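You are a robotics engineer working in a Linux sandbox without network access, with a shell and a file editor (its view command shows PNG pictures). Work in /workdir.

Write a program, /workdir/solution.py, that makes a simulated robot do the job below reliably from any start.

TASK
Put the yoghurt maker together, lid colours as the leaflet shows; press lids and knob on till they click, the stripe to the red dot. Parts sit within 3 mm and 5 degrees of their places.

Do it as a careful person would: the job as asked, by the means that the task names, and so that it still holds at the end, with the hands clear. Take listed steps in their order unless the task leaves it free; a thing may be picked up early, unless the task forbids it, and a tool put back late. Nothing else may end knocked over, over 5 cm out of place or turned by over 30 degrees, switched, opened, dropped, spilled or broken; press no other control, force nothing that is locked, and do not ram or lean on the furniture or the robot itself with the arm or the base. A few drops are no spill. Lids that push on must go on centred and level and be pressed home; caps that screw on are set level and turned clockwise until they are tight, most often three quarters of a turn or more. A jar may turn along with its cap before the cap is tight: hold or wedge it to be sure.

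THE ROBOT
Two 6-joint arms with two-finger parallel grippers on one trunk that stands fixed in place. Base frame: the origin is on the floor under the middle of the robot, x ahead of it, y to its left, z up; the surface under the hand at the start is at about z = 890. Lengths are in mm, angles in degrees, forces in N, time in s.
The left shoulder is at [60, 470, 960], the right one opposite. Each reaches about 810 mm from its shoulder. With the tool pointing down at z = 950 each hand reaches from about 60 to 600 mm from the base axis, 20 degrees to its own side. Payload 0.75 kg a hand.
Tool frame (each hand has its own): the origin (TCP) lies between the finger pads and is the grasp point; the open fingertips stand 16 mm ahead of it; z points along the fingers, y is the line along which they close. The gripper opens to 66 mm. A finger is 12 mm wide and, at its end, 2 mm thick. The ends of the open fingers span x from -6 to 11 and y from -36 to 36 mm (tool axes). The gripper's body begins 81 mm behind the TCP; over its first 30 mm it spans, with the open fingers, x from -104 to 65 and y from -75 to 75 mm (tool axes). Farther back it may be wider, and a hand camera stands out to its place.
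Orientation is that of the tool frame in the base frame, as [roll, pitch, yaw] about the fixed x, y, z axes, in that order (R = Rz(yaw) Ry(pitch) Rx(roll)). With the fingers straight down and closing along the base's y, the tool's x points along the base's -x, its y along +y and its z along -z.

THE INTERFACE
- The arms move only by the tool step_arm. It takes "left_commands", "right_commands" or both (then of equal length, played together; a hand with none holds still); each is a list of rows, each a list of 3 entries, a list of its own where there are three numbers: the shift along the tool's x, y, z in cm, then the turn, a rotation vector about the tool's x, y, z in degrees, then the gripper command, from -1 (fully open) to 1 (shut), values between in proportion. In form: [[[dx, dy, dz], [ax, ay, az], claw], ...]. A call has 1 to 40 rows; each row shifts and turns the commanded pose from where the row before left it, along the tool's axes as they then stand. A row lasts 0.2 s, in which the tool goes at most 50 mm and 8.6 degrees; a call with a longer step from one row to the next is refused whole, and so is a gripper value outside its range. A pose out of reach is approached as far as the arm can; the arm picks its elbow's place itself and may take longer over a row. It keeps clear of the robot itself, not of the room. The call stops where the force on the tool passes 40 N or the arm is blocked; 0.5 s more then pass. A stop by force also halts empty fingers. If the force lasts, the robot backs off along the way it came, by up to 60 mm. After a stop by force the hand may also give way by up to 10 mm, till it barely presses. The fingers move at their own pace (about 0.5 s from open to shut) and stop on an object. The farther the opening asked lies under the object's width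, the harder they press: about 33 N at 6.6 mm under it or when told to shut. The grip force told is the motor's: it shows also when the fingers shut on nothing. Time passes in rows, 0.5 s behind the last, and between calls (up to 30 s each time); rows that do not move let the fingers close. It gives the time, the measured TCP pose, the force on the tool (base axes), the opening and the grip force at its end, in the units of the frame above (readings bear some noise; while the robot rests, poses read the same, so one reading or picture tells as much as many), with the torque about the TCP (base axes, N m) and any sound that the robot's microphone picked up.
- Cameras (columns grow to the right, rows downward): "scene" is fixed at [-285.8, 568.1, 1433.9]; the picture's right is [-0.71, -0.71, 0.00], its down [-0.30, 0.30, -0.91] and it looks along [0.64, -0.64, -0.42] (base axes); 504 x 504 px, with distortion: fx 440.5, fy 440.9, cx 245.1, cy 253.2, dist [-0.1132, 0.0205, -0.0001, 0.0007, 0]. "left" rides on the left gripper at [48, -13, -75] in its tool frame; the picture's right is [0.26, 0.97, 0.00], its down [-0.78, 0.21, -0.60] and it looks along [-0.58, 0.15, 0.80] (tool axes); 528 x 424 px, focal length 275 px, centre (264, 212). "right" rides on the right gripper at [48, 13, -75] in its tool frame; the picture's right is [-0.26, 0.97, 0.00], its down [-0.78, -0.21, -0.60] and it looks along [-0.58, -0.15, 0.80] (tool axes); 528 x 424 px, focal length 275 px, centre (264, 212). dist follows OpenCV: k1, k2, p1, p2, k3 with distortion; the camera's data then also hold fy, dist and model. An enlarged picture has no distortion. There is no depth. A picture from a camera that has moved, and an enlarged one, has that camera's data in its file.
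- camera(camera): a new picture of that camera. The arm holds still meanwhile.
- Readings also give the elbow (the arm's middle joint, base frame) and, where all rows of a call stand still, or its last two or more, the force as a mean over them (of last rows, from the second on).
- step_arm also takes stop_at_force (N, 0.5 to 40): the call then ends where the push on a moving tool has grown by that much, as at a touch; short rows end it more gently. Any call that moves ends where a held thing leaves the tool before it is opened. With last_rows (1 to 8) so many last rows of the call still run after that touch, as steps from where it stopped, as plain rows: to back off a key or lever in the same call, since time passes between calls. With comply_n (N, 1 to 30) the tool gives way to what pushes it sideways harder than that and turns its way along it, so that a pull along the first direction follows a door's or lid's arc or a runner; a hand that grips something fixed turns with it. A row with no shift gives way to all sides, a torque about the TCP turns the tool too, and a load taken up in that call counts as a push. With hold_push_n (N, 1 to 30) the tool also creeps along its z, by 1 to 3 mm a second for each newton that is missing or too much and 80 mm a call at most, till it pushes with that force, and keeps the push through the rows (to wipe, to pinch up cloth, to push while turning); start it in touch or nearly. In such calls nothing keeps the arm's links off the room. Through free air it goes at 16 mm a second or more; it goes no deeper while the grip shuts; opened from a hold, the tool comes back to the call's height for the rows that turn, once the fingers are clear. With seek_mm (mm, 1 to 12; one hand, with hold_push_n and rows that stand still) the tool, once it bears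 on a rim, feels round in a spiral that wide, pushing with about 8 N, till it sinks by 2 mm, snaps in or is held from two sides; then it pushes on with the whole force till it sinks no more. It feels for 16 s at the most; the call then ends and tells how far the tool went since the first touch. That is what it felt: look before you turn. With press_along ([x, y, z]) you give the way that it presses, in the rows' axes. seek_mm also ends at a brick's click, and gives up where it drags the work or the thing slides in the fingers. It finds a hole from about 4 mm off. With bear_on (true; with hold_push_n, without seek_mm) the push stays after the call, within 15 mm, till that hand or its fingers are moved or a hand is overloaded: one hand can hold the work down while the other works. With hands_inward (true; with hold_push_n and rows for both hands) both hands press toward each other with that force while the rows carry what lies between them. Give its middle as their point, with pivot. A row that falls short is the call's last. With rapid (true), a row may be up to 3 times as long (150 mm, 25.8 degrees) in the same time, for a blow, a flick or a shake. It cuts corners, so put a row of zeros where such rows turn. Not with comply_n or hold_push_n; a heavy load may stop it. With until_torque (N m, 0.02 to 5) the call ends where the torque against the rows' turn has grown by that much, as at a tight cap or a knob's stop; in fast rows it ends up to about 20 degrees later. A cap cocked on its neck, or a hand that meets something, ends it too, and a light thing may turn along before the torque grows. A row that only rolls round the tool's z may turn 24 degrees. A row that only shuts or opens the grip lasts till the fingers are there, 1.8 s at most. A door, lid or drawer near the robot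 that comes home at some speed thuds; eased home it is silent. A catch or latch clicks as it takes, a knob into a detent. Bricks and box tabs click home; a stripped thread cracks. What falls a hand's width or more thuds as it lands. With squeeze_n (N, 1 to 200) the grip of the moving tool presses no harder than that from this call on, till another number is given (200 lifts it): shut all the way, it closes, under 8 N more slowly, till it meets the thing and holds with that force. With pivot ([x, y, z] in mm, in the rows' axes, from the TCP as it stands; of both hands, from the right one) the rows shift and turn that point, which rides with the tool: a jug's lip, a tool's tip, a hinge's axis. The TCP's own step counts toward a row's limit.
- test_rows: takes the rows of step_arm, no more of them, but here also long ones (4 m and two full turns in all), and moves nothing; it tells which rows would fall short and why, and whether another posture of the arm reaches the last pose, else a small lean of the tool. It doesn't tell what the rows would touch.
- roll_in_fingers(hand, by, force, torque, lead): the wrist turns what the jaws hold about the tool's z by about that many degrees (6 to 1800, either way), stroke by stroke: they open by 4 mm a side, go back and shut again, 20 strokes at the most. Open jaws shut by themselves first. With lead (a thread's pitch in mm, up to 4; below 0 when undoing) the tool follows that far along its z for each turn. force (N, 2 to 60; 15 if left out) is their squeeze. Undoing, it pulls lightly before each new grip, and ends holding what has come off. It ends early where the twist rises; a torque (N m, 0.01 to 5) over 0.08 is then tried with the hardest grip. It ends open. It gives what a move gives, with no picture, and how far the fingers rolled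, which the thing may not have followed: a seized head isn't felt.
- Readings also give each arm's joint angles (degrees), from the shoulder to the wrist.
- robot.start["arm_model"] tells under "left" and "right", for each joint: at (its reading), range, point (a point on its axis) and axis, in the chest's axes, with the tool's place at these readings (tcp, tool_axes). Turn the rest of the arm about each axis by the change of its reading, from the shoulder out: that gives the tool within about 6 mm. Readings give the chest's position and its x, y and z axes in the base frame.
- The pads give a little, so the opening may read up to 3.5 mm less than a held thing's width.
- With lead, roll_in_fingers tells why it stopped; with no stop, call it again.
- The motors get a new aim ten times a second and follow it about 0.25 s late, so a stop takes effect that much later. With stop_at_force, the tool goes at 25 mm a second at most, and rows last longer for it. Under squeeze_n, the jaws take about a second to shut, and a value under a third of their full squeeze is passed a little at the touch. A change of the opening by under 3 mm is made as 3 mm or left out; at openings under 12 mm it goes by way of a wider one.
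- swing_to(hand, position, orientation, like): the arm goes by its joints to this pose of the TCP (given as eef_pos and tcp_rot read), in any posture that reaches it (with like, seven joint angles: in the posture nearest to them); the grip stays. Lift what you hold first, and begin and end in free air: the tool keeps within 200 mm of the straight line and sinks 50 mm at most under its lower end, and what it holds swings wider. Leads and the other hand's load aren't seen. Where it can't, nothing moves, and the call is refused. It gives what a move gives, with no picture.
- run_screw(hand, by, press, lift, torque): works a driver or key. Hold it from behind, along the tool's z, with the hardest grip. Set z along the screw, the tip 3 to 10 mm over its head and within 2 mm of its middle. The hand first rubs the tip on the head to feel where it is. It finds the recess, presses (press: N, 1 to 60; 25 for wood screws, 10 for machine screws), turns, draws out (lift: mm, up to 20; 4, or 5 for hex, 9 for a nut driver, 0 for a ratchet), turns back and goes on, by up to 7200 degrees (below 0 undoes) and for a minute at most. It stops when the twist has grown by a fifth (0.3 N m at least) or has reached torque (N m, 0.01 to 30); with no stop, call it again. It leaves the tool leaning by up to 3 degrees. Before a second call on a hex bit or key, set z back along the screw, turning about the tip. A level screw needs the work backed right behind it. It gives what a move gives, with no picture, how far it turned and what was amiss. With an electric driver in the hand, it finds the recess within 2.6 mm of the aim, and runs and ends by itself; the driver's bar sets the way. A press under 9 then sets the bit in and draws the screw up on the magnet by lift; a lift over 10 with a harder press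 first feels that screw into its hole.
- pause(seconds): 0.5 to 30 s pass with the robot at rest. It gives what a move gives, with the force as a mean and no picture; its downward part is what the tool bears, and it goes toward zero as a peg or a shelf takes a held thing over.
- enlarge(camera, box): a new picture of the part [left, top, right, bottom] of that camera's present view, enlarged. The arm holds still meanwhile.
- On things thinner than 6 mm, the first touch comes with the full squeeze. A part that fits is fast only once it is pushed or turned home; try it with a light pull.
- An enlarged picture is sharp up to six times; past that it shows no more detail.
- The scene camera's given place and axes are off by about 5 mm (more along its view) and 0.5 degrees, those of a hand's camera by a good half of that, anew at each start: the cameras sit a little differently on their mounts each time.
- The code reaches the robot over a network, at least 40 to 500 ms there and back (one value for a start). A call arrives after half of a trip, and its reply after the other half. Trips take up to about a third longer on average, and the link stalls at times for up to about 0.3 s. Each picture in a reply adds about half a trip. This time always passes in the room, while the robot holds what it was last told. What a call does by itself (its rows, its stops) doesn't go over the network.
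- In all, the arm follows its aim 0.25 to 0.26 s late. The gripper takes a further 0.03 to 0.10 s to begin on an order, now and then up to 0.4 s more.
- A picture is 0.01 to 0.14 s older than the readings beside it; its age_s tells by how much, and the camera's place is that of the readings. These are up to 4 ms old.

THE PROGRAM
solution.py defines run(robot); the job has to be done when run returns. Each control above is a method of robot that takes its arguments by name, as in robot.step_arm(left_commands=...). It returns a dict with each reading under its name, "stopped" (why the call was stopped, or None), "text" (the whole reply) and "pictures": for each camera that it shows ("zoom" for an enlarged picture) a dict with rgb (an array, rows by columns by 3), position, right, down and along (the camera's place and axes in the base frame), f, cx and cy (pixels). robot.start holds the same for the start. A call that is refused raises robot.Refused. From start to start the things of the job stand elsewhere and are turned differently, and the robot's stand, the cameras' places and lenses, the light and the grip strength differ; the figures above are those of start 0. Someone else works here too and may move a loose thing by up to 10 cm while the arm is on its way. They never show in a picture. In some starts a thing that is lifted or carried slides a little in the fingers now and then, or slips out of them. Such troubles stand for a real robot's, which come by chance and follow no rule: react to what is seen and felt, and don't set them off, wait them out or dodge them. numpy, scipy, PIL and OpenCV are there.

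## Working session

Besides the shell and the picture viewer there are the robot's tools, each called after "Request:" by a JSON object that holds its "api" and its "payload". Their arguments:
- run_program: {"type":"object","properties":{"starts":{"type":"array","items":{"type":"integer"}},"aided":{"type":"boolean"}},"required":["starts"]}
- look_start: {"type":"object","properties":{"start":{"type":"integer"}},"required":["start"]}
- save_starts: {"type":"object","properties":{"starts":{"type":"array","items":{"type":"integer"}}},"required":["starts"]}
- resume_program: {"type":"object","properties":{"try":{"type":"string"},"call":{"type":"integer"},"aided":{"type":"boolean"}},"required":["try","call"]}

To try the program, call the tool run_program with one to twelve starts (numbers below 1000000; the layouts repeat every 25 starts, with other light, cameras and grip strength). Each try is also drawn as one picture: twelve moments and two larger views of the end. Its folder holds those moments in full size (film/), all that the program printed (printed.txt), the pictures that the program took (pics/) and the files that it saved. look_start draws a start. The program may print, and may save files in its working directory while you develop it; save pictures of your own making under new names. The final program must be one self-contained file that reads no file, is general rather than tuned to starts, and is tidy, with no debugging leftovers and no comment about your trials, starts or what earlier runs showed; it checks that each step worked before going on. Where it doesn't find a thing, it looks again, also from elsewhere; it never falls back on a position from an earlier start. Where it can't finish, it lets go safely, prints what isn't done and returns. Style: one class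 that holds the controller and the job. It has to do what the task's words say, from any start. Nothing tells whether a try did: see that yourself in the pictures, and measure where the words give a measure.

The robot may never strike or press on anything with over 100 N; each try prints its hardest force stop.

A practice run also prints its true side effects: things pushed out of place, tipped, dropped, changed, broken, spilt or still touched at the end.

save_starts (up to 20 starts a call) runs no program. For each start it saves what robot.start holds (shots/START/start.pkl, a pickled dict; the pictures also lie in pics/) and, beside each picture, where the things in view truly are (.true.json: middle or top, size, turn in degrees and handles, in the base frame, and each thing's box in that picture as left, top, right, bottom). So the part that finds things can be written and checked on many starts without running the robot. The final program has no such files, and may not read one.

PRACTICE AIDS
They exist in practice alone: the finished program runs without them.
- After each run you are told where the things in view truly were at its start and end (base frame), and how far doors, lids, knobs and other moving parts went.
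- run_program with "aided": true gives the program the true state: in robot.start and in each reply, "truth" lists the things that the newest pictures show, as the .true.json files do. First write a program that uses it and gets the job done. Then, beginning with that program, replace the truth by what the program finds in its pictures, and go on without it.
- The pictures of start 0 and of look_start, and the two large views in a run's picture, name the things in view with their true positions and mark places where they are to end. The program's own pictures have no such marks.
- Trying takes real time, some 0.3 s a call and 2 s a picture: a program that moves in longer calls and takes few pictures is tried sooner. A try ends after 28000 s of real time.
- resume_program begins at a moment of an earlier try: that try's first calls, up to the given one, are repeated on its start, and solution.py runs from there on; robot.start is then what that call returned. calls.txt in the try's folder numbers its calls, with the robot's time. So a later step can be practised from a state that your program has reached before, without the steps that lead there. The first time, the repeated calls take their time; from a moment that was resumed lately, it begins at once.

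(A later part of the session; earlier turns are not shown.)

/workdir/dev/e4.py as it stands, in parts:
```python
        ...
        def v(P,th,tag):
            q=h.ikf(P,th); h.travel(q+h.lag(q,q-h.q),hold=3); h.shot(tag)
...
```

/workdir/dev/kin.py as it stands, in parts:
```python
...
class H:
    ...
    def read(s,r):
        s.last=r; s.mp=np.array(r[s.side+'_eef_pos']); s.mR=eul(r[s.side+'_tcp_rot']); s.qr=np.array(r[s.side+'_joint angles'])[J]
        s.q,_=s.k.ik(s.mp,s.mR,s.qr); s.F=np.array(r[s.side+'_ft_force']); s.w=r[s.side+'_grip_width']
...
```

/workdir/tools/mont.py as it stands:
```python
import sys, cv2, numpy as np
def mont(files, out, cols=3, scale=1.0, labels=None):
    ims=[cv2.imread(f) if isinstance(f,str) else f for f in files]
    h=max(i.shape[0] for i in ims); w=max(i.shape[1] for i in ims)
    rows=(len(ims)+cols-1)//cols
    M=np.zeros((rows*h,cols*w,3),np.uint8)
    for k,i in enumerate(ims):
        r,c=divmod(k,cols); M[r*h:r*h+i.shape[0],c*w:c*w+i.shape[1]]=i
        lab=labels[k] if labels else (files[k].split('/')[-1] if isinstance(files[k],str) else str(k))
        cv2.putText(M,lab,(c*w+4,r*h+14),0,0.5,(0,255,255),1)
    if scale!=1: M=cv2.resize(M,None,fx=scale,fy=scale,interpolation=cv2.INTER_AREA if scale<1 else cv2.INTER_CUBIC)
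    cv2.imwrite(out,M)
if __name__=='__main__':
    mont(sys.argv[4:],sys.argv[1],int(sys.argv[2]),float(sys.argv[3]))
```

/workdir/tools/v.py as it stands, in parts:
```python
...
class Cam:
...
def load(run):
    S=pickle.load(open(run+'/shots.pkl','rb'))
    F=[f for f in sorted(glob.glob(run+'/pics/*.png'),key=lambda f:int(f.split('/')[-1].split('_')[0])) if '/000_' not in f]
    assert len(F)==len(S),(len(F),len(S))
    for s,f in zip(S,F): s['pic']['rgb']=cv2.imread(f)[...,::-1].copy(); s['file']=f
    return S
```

View /workdir/view/a.png

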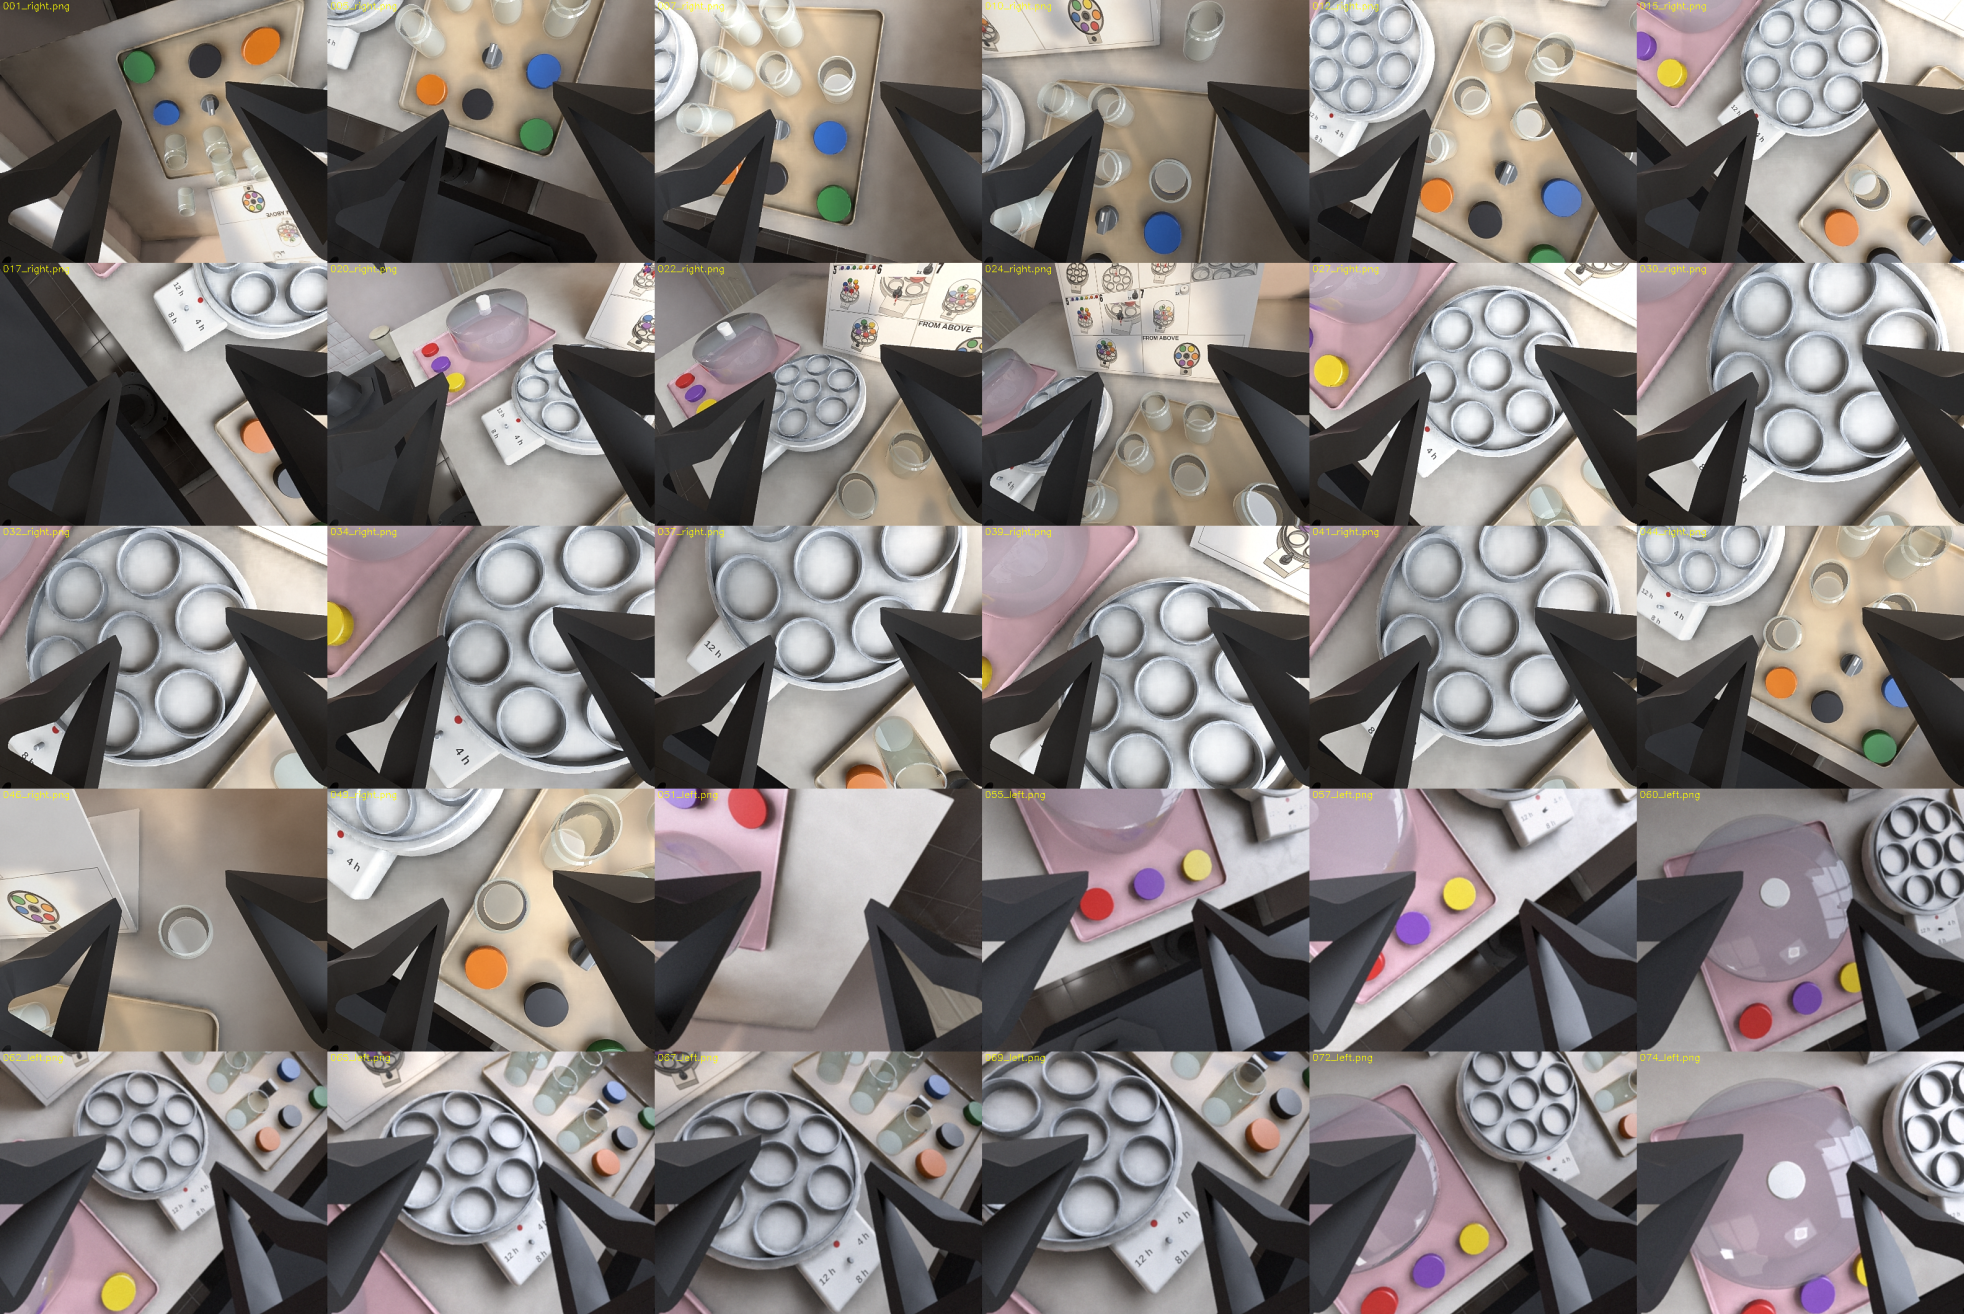

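Request:
{"api": "run_program", "payload": {"starts": [2,7,11,12,14,16,17,18], "aided": true}}

```text
start 2: the program ran to its end; ended at 86 s after 60 calls; force stops 0; side effects: none; picture: runs/010_start2/film.png
truly, at the start (base frame, mm): yoghurt maker base middle [481.0, -11.0, 913.0], turned -86.0 degrees; yoghurt jar middle [625.0, -215.0, 928.0], turned -90.0 degrees; yoghurt jar middle [625.0, -300.0, 928.0], turned -90.0 degrees; yoghurt jar middle [612.0, -398.0, 928.0], turned -78.0 degrees; yoghurt jar middle [545.0, -215.0, 928.0], turned -90.0 degrees; yoghurt jar middle [545.0, -300.0, 928.0], turned -90.0 degrees; yoghurt jar middle [545.0, -385.0, 928.0], turned -90.0 degrees; yoghurt jar middle [473.0, -205.0, 928.0], turned 17.0 degrees; yoghurt maker cover middle [552.0, 283.0, 948.0], turned -88.0 degrees; red jar lid middle [372.0, 384.0, 900.0], turned -56.0 degrees; orange jar lid middle [398.0, -213.0, 900.0], turned 83.0 degrees; yellow jar lid middle [386.0, 186.0, 900.0], turned -88.0 degrees; green jar lid middle [385.0, -385.0, 900.0], turned -90.0 degrees; blue jar lid middle [465.0, -385.0, 900.0], turned -90.0 degrees; purple jar lid middle [396.0, 295.0, 900.0], turned 168.0 degrees; black jar lid middle [385.0, -300.0, 900.0], turned -90.0 degrees
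truly, at the end (base frame, mm): yoghurt maker base middle [481.0, -11.0, 913.0], turned -86.0 degrees; yoghurt jar middle [625.0, -215.0, 928.0], turned -90.0 degrees; yoghurt jar middle [625.0, -300.0, 928.0], turned -90.0 degrees; yoghurt jar middle [612.0, -398.0, 928.0], turned -78.0 degrees; yoghurt jar middle [545.0, -215.0, 928.0], turned -90.0 degrees; yoghurt jar middle [545.0, -300.0, 928.0], turned -90.0 degrees; yoghurt jar middle [545.0, -385.0, 928.0], turned -90.0 degrees; yoghurt jar middle [473.0, -205.0, 928.0], turned 17.0 degrees; yoghurt maker cover middle [552.0, 283.0, 948.0], turned -88.0 degrees; red jar lid middle [372.0, 384.0, 900.0], turned -56.0 degrees; orange jar lid middle [398.0, -213.0, 900.0], turned 83.0 degrees; yellow jar lid middle [386.0, 186.0, 900.0], turned -88.0 degrees; green jar lid middle [385.0, -385.0, 900.0], turned -90.0 degrees; blue jar lid middle [465.0, -385.0, 900.0], turned -90.0 degrees; purple jar lid middle [396.0, 295.0, 900.0], turned 168.0 degrees; black jar lid middle [385.0, -300.0, 900.0], turned -90.0 degrees

start 7: the program ran to its end; ended at 77 s after 62 calls; force stops 0; side effects: none; picture: runs/010_start7/film.png
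truly, at the start (base frame, mm): yoghurt maker base middle [464.0, -16.0, 913.0], turned -88.0 degrees; yoghurt jar middle [625.0, -215.0, 928.0], turned -90.0 degrees; yoghurt jar middle [625.0, -300.0, 928.0], turned -90.0 degrees; yoghurt jar middle [784.0, -423.0, 924.0], turned 87.0 degrees; yoghurt jar middle [545.0, -215.0, 928.0], turned -90.0 degrees; yoghurt jar middle [548.0, -318.0, 928.0], turned 96.0 degrees; yoghurt jar middle [545.0, -385.0, 928.0], turned -90.0 degrees; yoghurt jar middle [465.0, -215.0, 928.0], turned -90.0 degrees; yoghurt maker cover middle [546.0, 271.0, 948.0], turned -87.0 degrees; red jar lid middle [362.0, 353.0, 900.0], turned 120.0 degrees; orange jar lid middle [385.0, -215.0, 900.0], turned -90.0 degrees; green jar lid middle [385.0, -385.0, 900.0], turned -90.0 degrees; blue jar lid middle [465.0, -385.0, 900.0], turned -90.0 degrees; purple jar lid middle [377.0, 261.0, 900.0], turned -87.0 degrees; black jar lid middle [385.0, -300.0, 900.0], turned -90.0 degrees; timer knob middle [447.0, -303.0, 906.0], turned 169.0 degrees
truly, at the end (base frame, mm): yoghurt maker base middle [464.0, -16.0, 913.0], turned -88.0 degrees; yoghurt jar middle [625.0, -215.0, 928.0], turned -90.0 degrees; yoghurt jar middle [625.0, -300.0, 928.0], turned -90.0 degrees; yoghurt jar middle [784.0, -423.0, 924.0], turned 87.0 degrees; yoghurt jar middle [545.0, -215.0, 928.0], turned -90.0 degrees; yoghurt jar middle [548.0, -318.0, 928.0], turned 96.0 degrees; yoghurt jar middle [545.0, -385.0, 928.0], turned -90.0 degrees; yoghurt jar middle [465.0, -215.0, 928.0], turned -90.0 degrees; yoghurt maker cover middle [546.0, 271.0, 948.0], turned -87.0 degrees; red jar lid middle [362.0, 353.0, 900.0], turned 120.0 degrees; orange jar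 lid middle [385.0, -215.0, 900.0], turned -90.0 degrees; yellow jar lid middle [382.0, 171.0, 900.0], turned -87.0 degrees; green jar lid middle [385.0, -385.0, 900.0], turned -90.0 degrees; blue jar lid middle [465.0, -385.0, 900.0], turned -90.0 degrees; purple jar lid middle [377.0, 261.0, 900.0], turned -87.0 degrees; black jar lid middle [385.0, -300.0, 900.0], turned -90.0 degrees

start 11: the program ran to its end; ended at 83 s after 62 calls; force stops 0; side effects: none; picture: runs/010_start11/film.png
truly, at the start (base frame, mm): yoghurt maker base middle [506.0, -63.0, 913.0], turned -94.0 degrees; yoghurt jar middle [615.0, -265.0, 928.0], turned -91.0 degrees; yoghurt jar middle [613.0, -350.0, 928.0], turned -91.0 degrees; yoghurt jar middle [801.0, -434.0, 924.0], turned 37.0 degrees; yoghurt jar middle [535.0, -263.0, 928.0], turned -91.0 degrees; yoghurt jar middle [533.0, -348.0, 928.0], turned -91.0 degrees; yoghurt jar middle [532.0, -433.0, 928.0], turned -91.0 degrees; yoghurt jar middle [460.0, -236.0, 928.0], turned -179.0 degrees; yoghurt maker cover middle [547.0, 223.0, 948.0], turned -92.0 degrees; red jar lid middle [380.0, 320.0, 900.0], turned -92.0 degrees; orange jar lid middle [375.0, -261.0, 900.0], turned -91.0 degrees; yellow jar lid middle [374.0, 140.0, 900.0], turned -92.0 degrees; green jar lid middle [372.0, -431.0, 900.0], turned -91.0 degrees; blue jar lid middle [452.0, -432.0, 900.0], turned -91.0 degrees; purple jar lid middle [377.0, 230.0, 900.0], turned -92.0 degrees; black jar lid middle [387.0, -342.0, 900.0], turned 128.0 degrees
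truly, at the end (base frame, mm): yoghurt maker base middle [506.0, -63.0, 913.0], turned -94.0 degrees; yoghurt jar middle [615.0, -265.0, 928.0], turned -91.0 degrees; yoghurt jar middle [613.0, -350.0, 928.0], turned -91.0 degrees; yoghurt jar middle [801.0, -434.0, 924.0], turned 37.0 degrees; yoghurt jar middle [535.0, -263.0, 928.0], turned -91.0 degrees; yoghurt jar middle [533.0, -348.0, 928.0], turned -91.0 degrees; yoghurt jar middle [532.0, -433.0, 928.0], turned -91.0 degrees; yoghurt jar middle [460.0, -236.0, 928.0], turned -179.0 degrees; yoghurt maker cover middle [547.0, 223.0, 948.0], turned -92.0 degrees; red jar lid middle [380.0, 320.0, 900.0], turned -92.0 degrees; orange jar lid middle [375.0, -261.0, 900.0], turned -91.0 degrees; yellow jar lid middle [374.0, 140.0, 900.0], turned -92.0 degrees; green jar lid middle [372.0, -431.0, 900.0], turned -91.0 degrees; blue jar lid middle [452.0, -432.0, 900.0], turned -91.0 degrees; purple jar lid middle [377.0, 230.0, 900.0], turned -92.0 degrees; black jar lid middle [387.0, -342.0, 900.0], turned 128.0 degrees
unreachable [ 801. -434. 1010.] 50 12.423564203800996

start 12: the program ran to its end; ended at 99 s after 62 calls; force stops 0; side effects: none; picture: runs/010_start12/film.png
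truly, at the start (base frame, mm): yoghurt maker base middle [469.0, -14.0, 913.0], turned -96.0 degrees; yoghurt jar middle [625.0, -215.0, 928.0], turned -90.0 degrees; yoghurt jar middle [642.0, -291.0, 928.0], turned 98.0 degrees; yoghurt jar middle [775.0, -388.0, 924.0], turned -16.0 degrees; yoghurt jar middle [545.0, -215.0, 928.0], turned -90.0 degrees; yoghurt jar middle [545.0, -300.0, 928.0], turned -90.0 degrees; yoghurt jar middle [545.0, -385.0, 928.0], turned -90.0 degrees; yoghurt jar middle [463.0, -203.0, 928.0], turned 126.0 degrees; yoghurt maker cover middle [537.0, 289.0, 948.0], turned -88.0 degrees; red jar lid middle [363.0, 372.0, 900.0], turned -88.0 degrees; orange jar lid middle [385.0, -215.0, 900.0], turned -90.0 degrees; yellow jar lid middle [370.0, 192.0, 900.0], turned -88.0 degrees; green jar lid middle [376.0, -410.0, 900.0], turned 90.0 degrees; blue jar lid middle [465.0, -385.0, 900.0], turned -90.0 degrees; purple jar lid middle [370.0, 292.0, 900.0], turned 98.0 degrees; black jar lid middle [385.0, -300.0, 900.0], turned -90.0 degrees
truly, at the end (base frame, mm): yoghurt maker base middle [552.0, 32.0, 913.0], turned -98.0 degrees; yoghurt jar middle [625.0, -215.0, 928.0], turned -90.0 degrees; yoghurt jar middle [642.0, -291.0, 928.0], turned 98.0 degrees; yoghurt jar middle [775.0, -388.0, 924.0], turned -16.0 degrees; yoghurt jar middle [545.0, -215.0, 928.0], turned -90.0 degrees; yoghurt jar middle [545.0, -300.0, 928.0], turned -90.0 degrees; yoghurt jar middle [545.0, -385.0, 928.0], turned -90.0 degrees; yoghurt jar middle [463.0, -203.0, 928.0], turned 126.0 degrees; yoghurt maker cover middle [537.0, 289.0, 948.0], turned -88.0 degrees; red jar lid middle [363.0, 372.0, 900.0], turned -88.0 degrees; orange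 jar lid middle [385.0, -215.0, 900.0], turned -90.0 degrees; yellow jar lid middle [370.0, 192.0, 900.0], turned -88.0 degrees; green jar lid middle [376.0, -410.0, 900.0], turned 90.0 degrees; blue jar lid middle [465.0, -385.0, 900.0], turned -90.0 degrees; purple jar lid middle [370.0, 292.0, 900.0], turned 98.0 degrees; black jar lid middle [385.0, -300.0, 900.0], turned -90.0 degrees

start 14: the program ran to its end; ended at 92 s after 62 calls; force stops 0; side effects: none; picture: runs/010_start14/film.png
truly, at the start (base frame, mm): yoghurt maker base middle [495.0, -20.0, 913.0], turned -91.0 degrees; yoghurt jar middle [625.0, -215.0, 928.0], turned -90.0 degrees; yoghurt jar middle [625.0, -300.0, 928.0], turned -90.0 degrees; yoghurt jar middle [732.0, -397.0, 924.0], turned -38.0 degrees; yoghurt jar middle [545.0, -215.0, 928.0], turned -90.0 degrees; yoghurt jar middle [543.0, -315.0, 928.0], turned -177.0 degrees; yoghurt jar middle [545.0, -385.0, 928.0], turned -90.0 degrees; yoghurt jar middle [465.0, -215.0, 928.0], turned -90.0 degrees; yoghurt maker cover middle [558.0, 263.0, 948.0], turned -90.0 degrees; red jar lid middle [392.0, 365.0, 900.0], turned -162.0 degrees; orange jar lid middle [385.0, -215.0, 900.0], turned -90.0 degrees; yellow jar lid middle [388.0, 173.0, 900.0], turned -90.0 degrees; green jar lid middle [385.0, -385.0, 900.0], turned -90.0 degrees; blue jar lid middle [465.0, -385.0, 900.0], turned -90.0 degrees; purple jar lid middle [388.0, 263.0, 900.0], turned -90.0 degrees; black jar lid middle [385.0, -300.0, 900.0], turned -90.0 degrees
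truly, at the end (base frame, mm): yoghurt maker base middle [495.0, -20.0, 913.0], turned -91.0 degrees; yoghurt jar middle [625.0, -215.0, 928.0], turned -90.0 degrees; yoghurt jar middle [625.0, -300.0, 928.0], turned -90.0 degrees; yoghurt jar middle [732.0, -397.0, 924.0], turned -38.0 degrees; yoghurt jar middle [545.0, -215.0, 928.0], turned -90.0 degrees; yoghurt jar middle [543.0, -315.0, 928.0], turned -177.0 degrees; yoghurt jar middle [545.0, -385.0, 928.0], turned -90.0 degrees; yoghurt jar middle [465.0, -215.0, 928.0], turned -90.0 degrees; yoghurt maker cover middle [558.0, 263.0, 948.0], turned -90.0 degrees; red jar lid middle [392.0, 365.0, 900.0], turned -162.0 degrees; orange jar lid middle [385.0, -215.0, 900.0], turned -90.0 degrees; yellow jar lid middle [388.0, 173.0, 900.0], turned -90.0 degrees; green jar lid middle [385.0, -385.0, 900.0], turned -90.0 degrees; blue jar lid middle [465.0, -385.0, 900.0], turned -90.0 degrees; purple jar lid middle [388.0, 263.0, 900.0], turned -90.0 degrees; black jar lid middle [385.0, -300.0, 900.0], turned -90.0 degrees

start 16: the program ran to its end; ended at 86 s after 60 calls; force stops 0; side effects: none; picture: runs/010_start16/film.png
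truly, at the start (base frame, mm): yoghurt maker base middle [562.0, -61.0, 913.0], turned -89.0 degrees; yoghurt jar middle [675.0, -265.0, 928.0], turned -90.0 degrees; yoghurt jar middle [675.0, -350.0, 928.0], turned -90.0 degrees; yoghurt jar middle [774.0, -470.0, 924.0], turned -156.0 degrees; yoghurt jar middle [611.0, -266.0, 928.0], turned -90.0 degrees; yoghurt jar middle [595.0, -350.0, 928.0], turned -90.0 degrees; yoghurt jar middle [595.0, -435.0, 928.0], turned -90.0 degrees; yoghurt jar middle [532.0, -265.0, 928.0], turned 159.0 degrees; yoghurt maker cover middle [588.0, 218.0, 948.0], turned -90.0 degrees; red jar lid middle [412.0, 295.0, 900.0], turned 163.0 degrees; orange jar lid middle [435.0, -265.0, 900.0], turned -90.0 degrees; yellow jar lid middle [419.0, 127.0, 900.0], turned -90.0 degrees; green jar lid middle [435.0, -435.0, 900.0], turned -90.0 degrees; blue jar lid middle [515.0, -435.0, 900.0], turned -90.0 degrees; purple jar lid middle [418.0, 217.0, 900.0], turned -90.0 degrees; black jar lid middle [435.0, -350.0, 900.0], turned -90.0 degrees
truly, at the end (base frame, mm): yoghurt maker base middle [562.0, -61.0, 913.0], turned -89.0 degrees; yoghurt jar middle [675.0, -265.0, 928.0], turned -90.0 degrees; yoghurt jar middle [675.0, -350.0, 928.0], turned -90.0 degrees; yoghurt jar middle [774.0, -470.0, 924.0], turned -156.0 degrees; yoghurt jar middle [611.0, -266.0, 928.0], turned -90.0 degrees; yoghurt jar middle [595.0, -350.0, 928.0], turned -90.0 degrees; yoghurt jar middle [595.0, -435.0, 928.0], turned -90.0 degrees; yoghurt jar middle [532.0, -265.0, 928.0], turned 159.0 degrees; yoghurt maker cover middle [588.0, 218.0, 948.0], turned -90.0 degrees; red jar lid middle [412.0, 295.0, 900.0], turned 163.0 degrees;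 orange jar lid middle [435.0, -265.0, 900.0], turned -90.0 degrees; yellow jar lid middle [419.0, 127.0, 900.0], turned -90.0 degrees; green jar lid middle [435.0, -435.0, 900.0], turned -90.0 degrees; blue jar lid middle [515.0, -435.0, 900.0], turned -90.0 degrees; purple jar lid middle [418.0, 217.0, 900.0], turned -90.0 degrees; black jar lid middle [435.0, -350.0, 900.0], turned -90.0 degrees

start 17: the program ran to its end; ended at 83 s after 60 calls; force stops 0; side effects: none; picture: runs/010_start17/film.png
truly, at the start (base frame, mm): yoghurt maker base middle [530.0, -112.0, 913.0], turned -95.0 degrees; yoghurt jar middle [625.0, -315.0, 928.0], turned -90.0 degrees; yoghurt jar middle [625.0, -400.0, 928.0], turned -90.0 degrees; yoghurt jar middle [622.0, -504.0, 928.0], turned -144.0 degrees; yoghurt jar middle [553.0, -294.0, 928.0], turned -180.0 degrees; yoghurt jar middle [545.0, -400.0, 928.0], turned -90.0 degrees; yoghurt jar middle [545.0, -485.0, 928.0], turned -90.0 degrees; yoghurt jar middle [461.0, -334.0, 928.0], turned -32.0 degrees; yoghurt maker cover middle [555.0, 180.0, 948.0], turned -90.0 degrees; red jar lid middle [385.0, 270.0, 900.0], turned -90.0 degrees; orange jar lid middle [385.0, -315.0, 900.0], turned -90.0 degrees; yellow jar lid middle [385.0, 90.0, 900.0], turned -90.0 degrees; green jar lid middle [367.0, -460.0, 900.0], turned -6.0 degrees; blue jar lid middle [465.0, -485.0, 900.0], turned -90.0 degrees; purple jar lid middle [385.0, 180.0, 900.0], turned -90.0 degrees; black jar lid middle [381.0, -381.0, 900.0], turned -92.0 degrees
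truly, at the end (base frame, mm): yoghurt maker base middle [530.0, -112.0, 913.0], turned -95.0 degrees; yoghurt jar middle [625.0, -400.0, 928.0], turned -90.0 degrees; yoghurt jar middle [622.0, -504.0, 928.0], turned -144.0 degrees; yoghurt jar middle [553.0, -294.0, 928.0], turned -180.0 degrees; yoghurt jar middle [545.0, -400.0, 928.0], turned -90.0 degrees; yoghurt jar middle [545.0, -485.0, 928.0], turned -90.0 degrees; yoghurt jar middle [461.0, -334.0, 928.0], turned -32.0 degrees; yoghurt maker cover middle [555.0, 180.0, 948.0], turned -90.0 degrees; red jar lid middle [385.0, 270.0, 900.0], turned -90.0 degrees; orange jar lid middle [385.0, -315.0, 900.0], turned -90.0 degrees; yellow jar lid middle [385.0, 90.0, 900.0], turned -90.0 degrees; green jar lid middle [367.0, -460.0, 900.0], turned -6.0 degrees; blue jar lid middle [465.0, -485.0, 900.0], turned -90.0 degrees; purple jar lid middle [385.0, 180.0, 900.0], turned -90.0 degrees; black jar lid middle [381.0, -381.0, 900.0], turned -92.0 degrees; timer knob middle [456.0, -402.0, 906.0], turned 111.0 degrees

start 18: the program ran to its end; ended at 94 s after 62 calls; force stops 0; side effects: none; picture: runs/010_start18/film.png
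truly, at the start (base frame, mm): yoghurt maker base middle [507.0, -3.0, 913.0], turned -90.0 degrees; yoghurt jar middle [625.0, -215.0, 928.0], turned -90.0 degrees; yoghurt jar middle [625.0, -300.0, 928.0], turned -90.0 degrees; yoghurt jar middle [801.0, -386.0, 924.0], turned 106.0 degrees; yoghurt jar middle [551.0, -197.0, 928.0], turned 158.0 degrees; yoghurt jar middle [545.0, -300.0, 928.0], turned -90.0 degrees; yoghurt jar middle [538.0, -411.0, 928.0], turned 101.0 degrees; yoghurt jar middle [465.0, -215.0, 928.0], turned -90.0 degrees; yoghurt maker cover middle [553.0, 272.0, 948.0], turned -91.0 degrees; red jar lid middle [384.0, 364.0, 900.0], turned -91.0 degrees; orange jar lid middle [373.0, -233.0, 900.0], turned 89.0 degrees; yellow jar lid middle [382.0, 184.0, 900.0], turned -91.0 degrees; green jar lid middle [385.0, -385.0, 900.0], turned -90.0 degrees; blue jar lid middle [465.0, -385.0, 900.0], turned -90.0 degrees; purple jar lid middle [383.0, 274.0, 900.0], turned -91.0 degrees; black jar lid middle [385.0, -300.0, 900.0], turned -90.0 degrees
truly, at the end (base frame, mm): yoghurt maker base middle [507.0, -3.0, 913.0], turned -90.0 degrees; yoghurt jar middle [625.0, -215.0, 928.0], turned -90.0 degrees; yoghurt jar middle [625.0, -300.0, 928.0], turned -90.0 degrees; yoghurt jar middle [801.0, -386.0, 924.0], turned 106.0 degrees; yoghurt jar middle [551.0, -197.0, 928.0], turned 158.0 degrees; yoghurt jar middle [545.0, -300.0, 928.0], turned -90.0 degrees; yoghurt jar middle [538.0, -411.0, 928.0], turned 101.0 degrees; yoghurt jar middle [465.0, -215.0, 928.0], turned -90.0 degrees; yoghurt maker cover middle [553.0, 272.0, 948.0], turned -91.0 degrees; red jar lid middle [384.0, 364.0, 900.0], turned -91.0 degrees; orange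 jar lid middle [373.0, -233.0, 900.0], turned 89.0 degrees; yellow jar lid middle [382.0, 184.0, 900.0], turned -91.0 degrees; green jar lid middle [385.0, -385.0, 900.0], turned -90.0 degrees; blue jar lid middle [465.0, -385.0, 900.0], turned -90.0 degrees; purple jar lid middle [383.0, 274.0, 900.0], turned -91.0 degrees; black jar lid middle [385.0, -300.0, 900.0], turned -90.0 degrees
unreachable [ 801. -386. 1010.] 50 16.051340402085525
```

```bash
cd /workdir; cat > /tmp/t.py <<'E'
exec(open('tools/v.py').read())
# finger silhouettes: median darkness across all open-gripper pictures of a start
out=[]
for run in ('runs/009_start8','runs/010_start14'):
    S=load(run)
    for side in ('right','left'):
        I=np.array([s['pic']['rgb'].mean(2) for s in S if s['side']==side])
        m=np.percentile(I,80,axis=0).astype(np.uint8)
        out.append(cv2.cvtColor(m,8))
S7=pickle.load(open('runs/007_start0/shots.pkl','rb'))
out.append(S7[-1]['pic']['rgb'][...,::-1]); out.append(S7[-2]['pic']['rgb'][...,::-1])
out=[cv2.resize(o,None,fx=1.25,fy=1.25) for o in out]
for o in out:
    for x in range(0,528,50): cv2.line(o,(int(x*1.25),0),(int(x*1.25),600),(0,160,0),1)
    for y in range(0,424,50): cv2.line(o,(0,int(y*1.25)),(700,int(y*1.25)),(0,160,0),1)
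mont([out[i] for i in (0,1,2,4)],'view/a.png',2)
E
python3 /tmp/t.py
```

```text
(no output)
```

View /workdir/view/a.png

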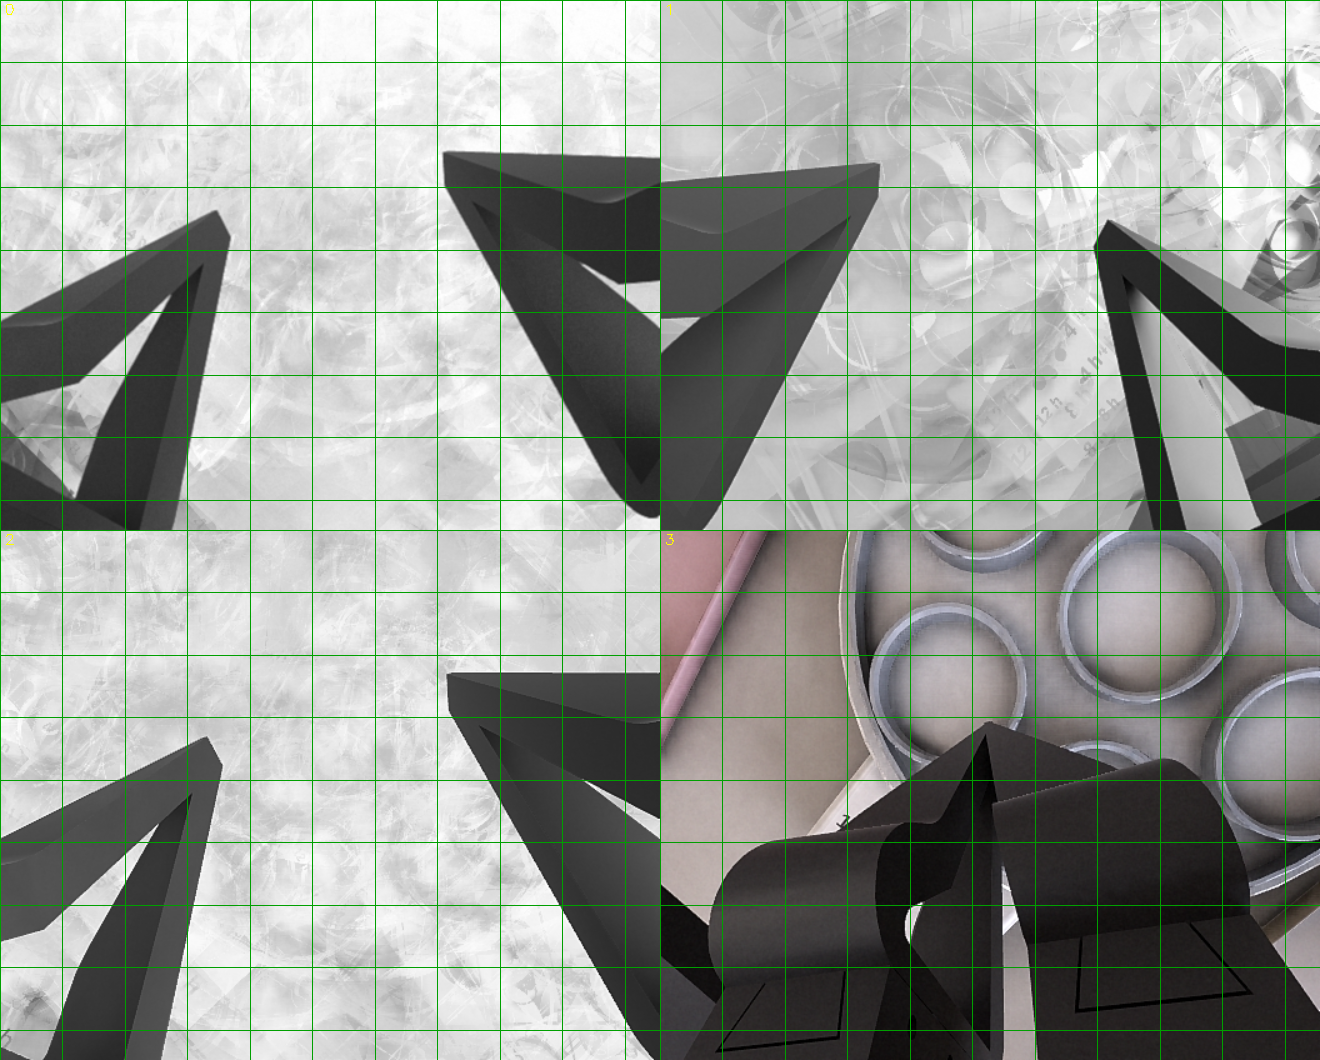

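```bash
cd /workdir; cat > /tmp/t.py <<'E'
exec(open('tools/v.py').read())
def tips(m,side):
    g=cv2.GaussianBlur(m.astype(np.float32),(0,0),0.7); 
    k=4; G=cv2.resize(g,None,fx=k,fy=k,interpolation=cv2.INTER_LINEAR); dark=(G<115).astype(np.uint8)
    n,lab=cv2.connectedComponents(dark); out=[]
    for seed in ([(120,215),(400,150)] if side=='right' else [(128,155),(408,215)]):
        ys,xs=np.nonzero(lab==lab[seed[1]*k,seed[0]*k]); P=(np.c_[xs,ys]+0.5)/k-0.5; P=P[P[:,1]<260]
        sg=1 if seed[0]<264 else -1
        a=P[np.argmax(P@[0.4*sg,-1])]; b=P[np.argmax(P@[sg,-0.12 if (sg==1)==(side=='right') else 0.25])]
        out+=[a,b]
    return np.array(out)
A={'right':[],'left':[]};C={'right':[],'left':[]}
for run in sorted(glob.glob('runs/009_*')+glob.glob('runs/010_*')):
    S=load(run)
    for side in ('right','left'):
        ss=[s for s in S if s['side']==side]
        I=np.array([s['pic']['rgb'].mean(2) for s in ss]); m=np.percentile(I,80,axis=0)
        t=tips(m,side); c=Cam(ss[0]['pic']); cc=ss[0]['mR'].T@(c.c-ss[0]['mp'])
        print(run,side,t.round(1).ravel(),cc.round(1)); A[side].append(t); C[side].append((cc,ss[0]['mR'].T@c.R))
for side in A:
    t=np.median(A[side],0); cc=np.mean([c[0] for c in C[side]],0); R=np.mean([c[1] for c in C[side]],0)
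    print(side,cc,R.T)
    for u,y in zip(t,(-33,-33,33,33)):
        d=R@np.r_[(u-[263.5,211.5])/274.6,1]; print(u,(cc+d*(y-cc[1])/d[1]).round(1),(cc+d*(16-cc[2])/d[2]).round(1))
E
python3 /tmp/t.py
```

```text
runs/009_start1 right [174.9 174.9 185.6 195.4 355.1 130.1 355.4 155.4] [ 48.2  12.  -75.2]
runs/009_start1 left [175.1 125.6 174.1 152.1 353.4 171.4 342.4 191.9] [ 47.8 -13.8 -74. ]
runs/009_start10 right [170.6 179.6 182.9 200.9 362.1 131.9 362.6 158.9] [ 49.4  12.4 -75.5]
runs/009_start10 left [165.9 119.4 165.6 147.6 352.4 166.6 341.4 188.1] [ 48.6 -13.3 -74.2]
runs/009_start5 right [185.6 175.9 196.1 196.6 364.1 131.9 364.6 157.6] [ 47.4  13.5 -75.4]
runs/009_start5 left [170.1 133.4 169.6 157.9 347.9 177.4 337.6 196.9] [ 48.7 -12.6 -73.6]
runs/009_start8 right [172.9 168.9 183.4 189.1 355.1 121.9 355.9 148.1] [ 47.9  13.2 -75. ]
runs/009_start8 left [174.4 131.1 173.6 156.9 358.1 175.9 346.9 196.4] [ 48.2 -12.1 -74.7]
runs/010_start11 right [172.9 182.4 183.9 202.1 355.1 136.9 354.9 162.1] [ 48.9  12.4 -75.1]
runs/010_start11 left [172.1 126.6 172.6 154.1 351.6 172.9 340.9 193.6] [ 48.7 -12.7 -74.8]
runs/010_start12 right [171.4 178.1 183.1 199.1 360.1 131.6 360.6 158.9] [ 47.3  13.2 -75. ]
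runs/010_start12 left [178.1 136.9 177.4 162.6 360.6 181.6 349.1 202.1] [ 48.2 -12.5 -73.7]
runs/010_start14 right [164.9 165.6 177.1 187.9 357.6 115.1 358.9 143.4] [ 47.8  11.9 -75.2]
runs/010_start14 left [161.6 117.9 161.1 146.6 351.9 166.6 340.6 188.1] [ 47.4 -13.1 -74.8]
runs/010_start16 right [167.1 168.9 179.1 190.9 352.1 121.1 352.9 148.9] [ 48.4  13.9 -75.5]
runs/010_start16 left [167.9 124.1 168.4 152.1 360.9 174.6 348.9 196.1] [ 49.2 -12.6 -74.5]
runs/010_start17 right [167.4 178.4 178.6 198.9 345.9 134.1 346.4 159.4] [ 48.1  13.5 -75.1]
runs/010_start17 left [162.9 132.9 163.1 157.9  -0.4  -0.4  -0.4  -0.4] [ 48.4 -12.5 -73.8]
runs/010_start18 right [171.4 179.6 182.6 199.9 352.6 134.1 352.9 160.1] [ 47.8  13.9 -75.3]
runs/010_start18 left [172.9 133.6 171.9 158.6  -0.4  -0.4  -0.4  -0.4] [ 47.7 -11.2 -74.7]
runs/010_start2 right [160.9 170.6 173.1 192.9 346.9 124.1 347.1 150.9] [ 49.   13.3 -75.2]
runs/010_start2 left [165.9 135.9 166.9 160.6  -0.4  -0.4  -0.4  -0.4] [ 49.4 -12.5 -74.4]
runs/010_start7 right [174.4 179.6 186.1 201.1 363.1 131.9 362.1 158.6] [ 47.1  12.5 -75.3]
runs/010_start7 left [174.1 130.4 174.1 154.4 349.9 174.6 339.1 194.6] [ 47.2 -13.2 -74.8]
right [ 48.09706544  12.95945385 -75.24799297] [[-0.25608034  0.96665423  0.00033298]
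 [-0.77601673 -0.20537259 -0.59633731]
 [-0.57638407 -0.15296915  0.80273259]]
[171.375 177.   ] [  8.1 -33.   14.1] [  7.2 -34.   16. ]
[183.   197.75] [ -1.8 -33.   14.6] [ -2.6 -33.7  16. ]
[355.125 131.75 ] [ 9.9 33.  10.1] [ 7.3 34.4 16. ]
[355.625 158.125] [-0.4 33.  11.9] [-2.7 33.9 16. ]
left [ 48.29171793 -12.66520389 -74.32579029] [[ 0.25605679  0.96665692  0.0006701 ]
 [-0.77603     0.20597416 -0.59610555]
 [-0.5763734   0.15211773  0.8028983 ]]
[171.125 130.75 ] [ 10.5 -33.   10.8] [  8.2 -34.2  16. ]
[170.75  155.625] [  0.8 -33.   12.5] [ -1.1 -33.8  16. ]
[351.75  172.125] [ 7.9 33.  19.3] [ 9.4 31.4 16. ]
[340.75 192.75] [-2.  33.  19.7] [-0.  31.2 16. ]
```

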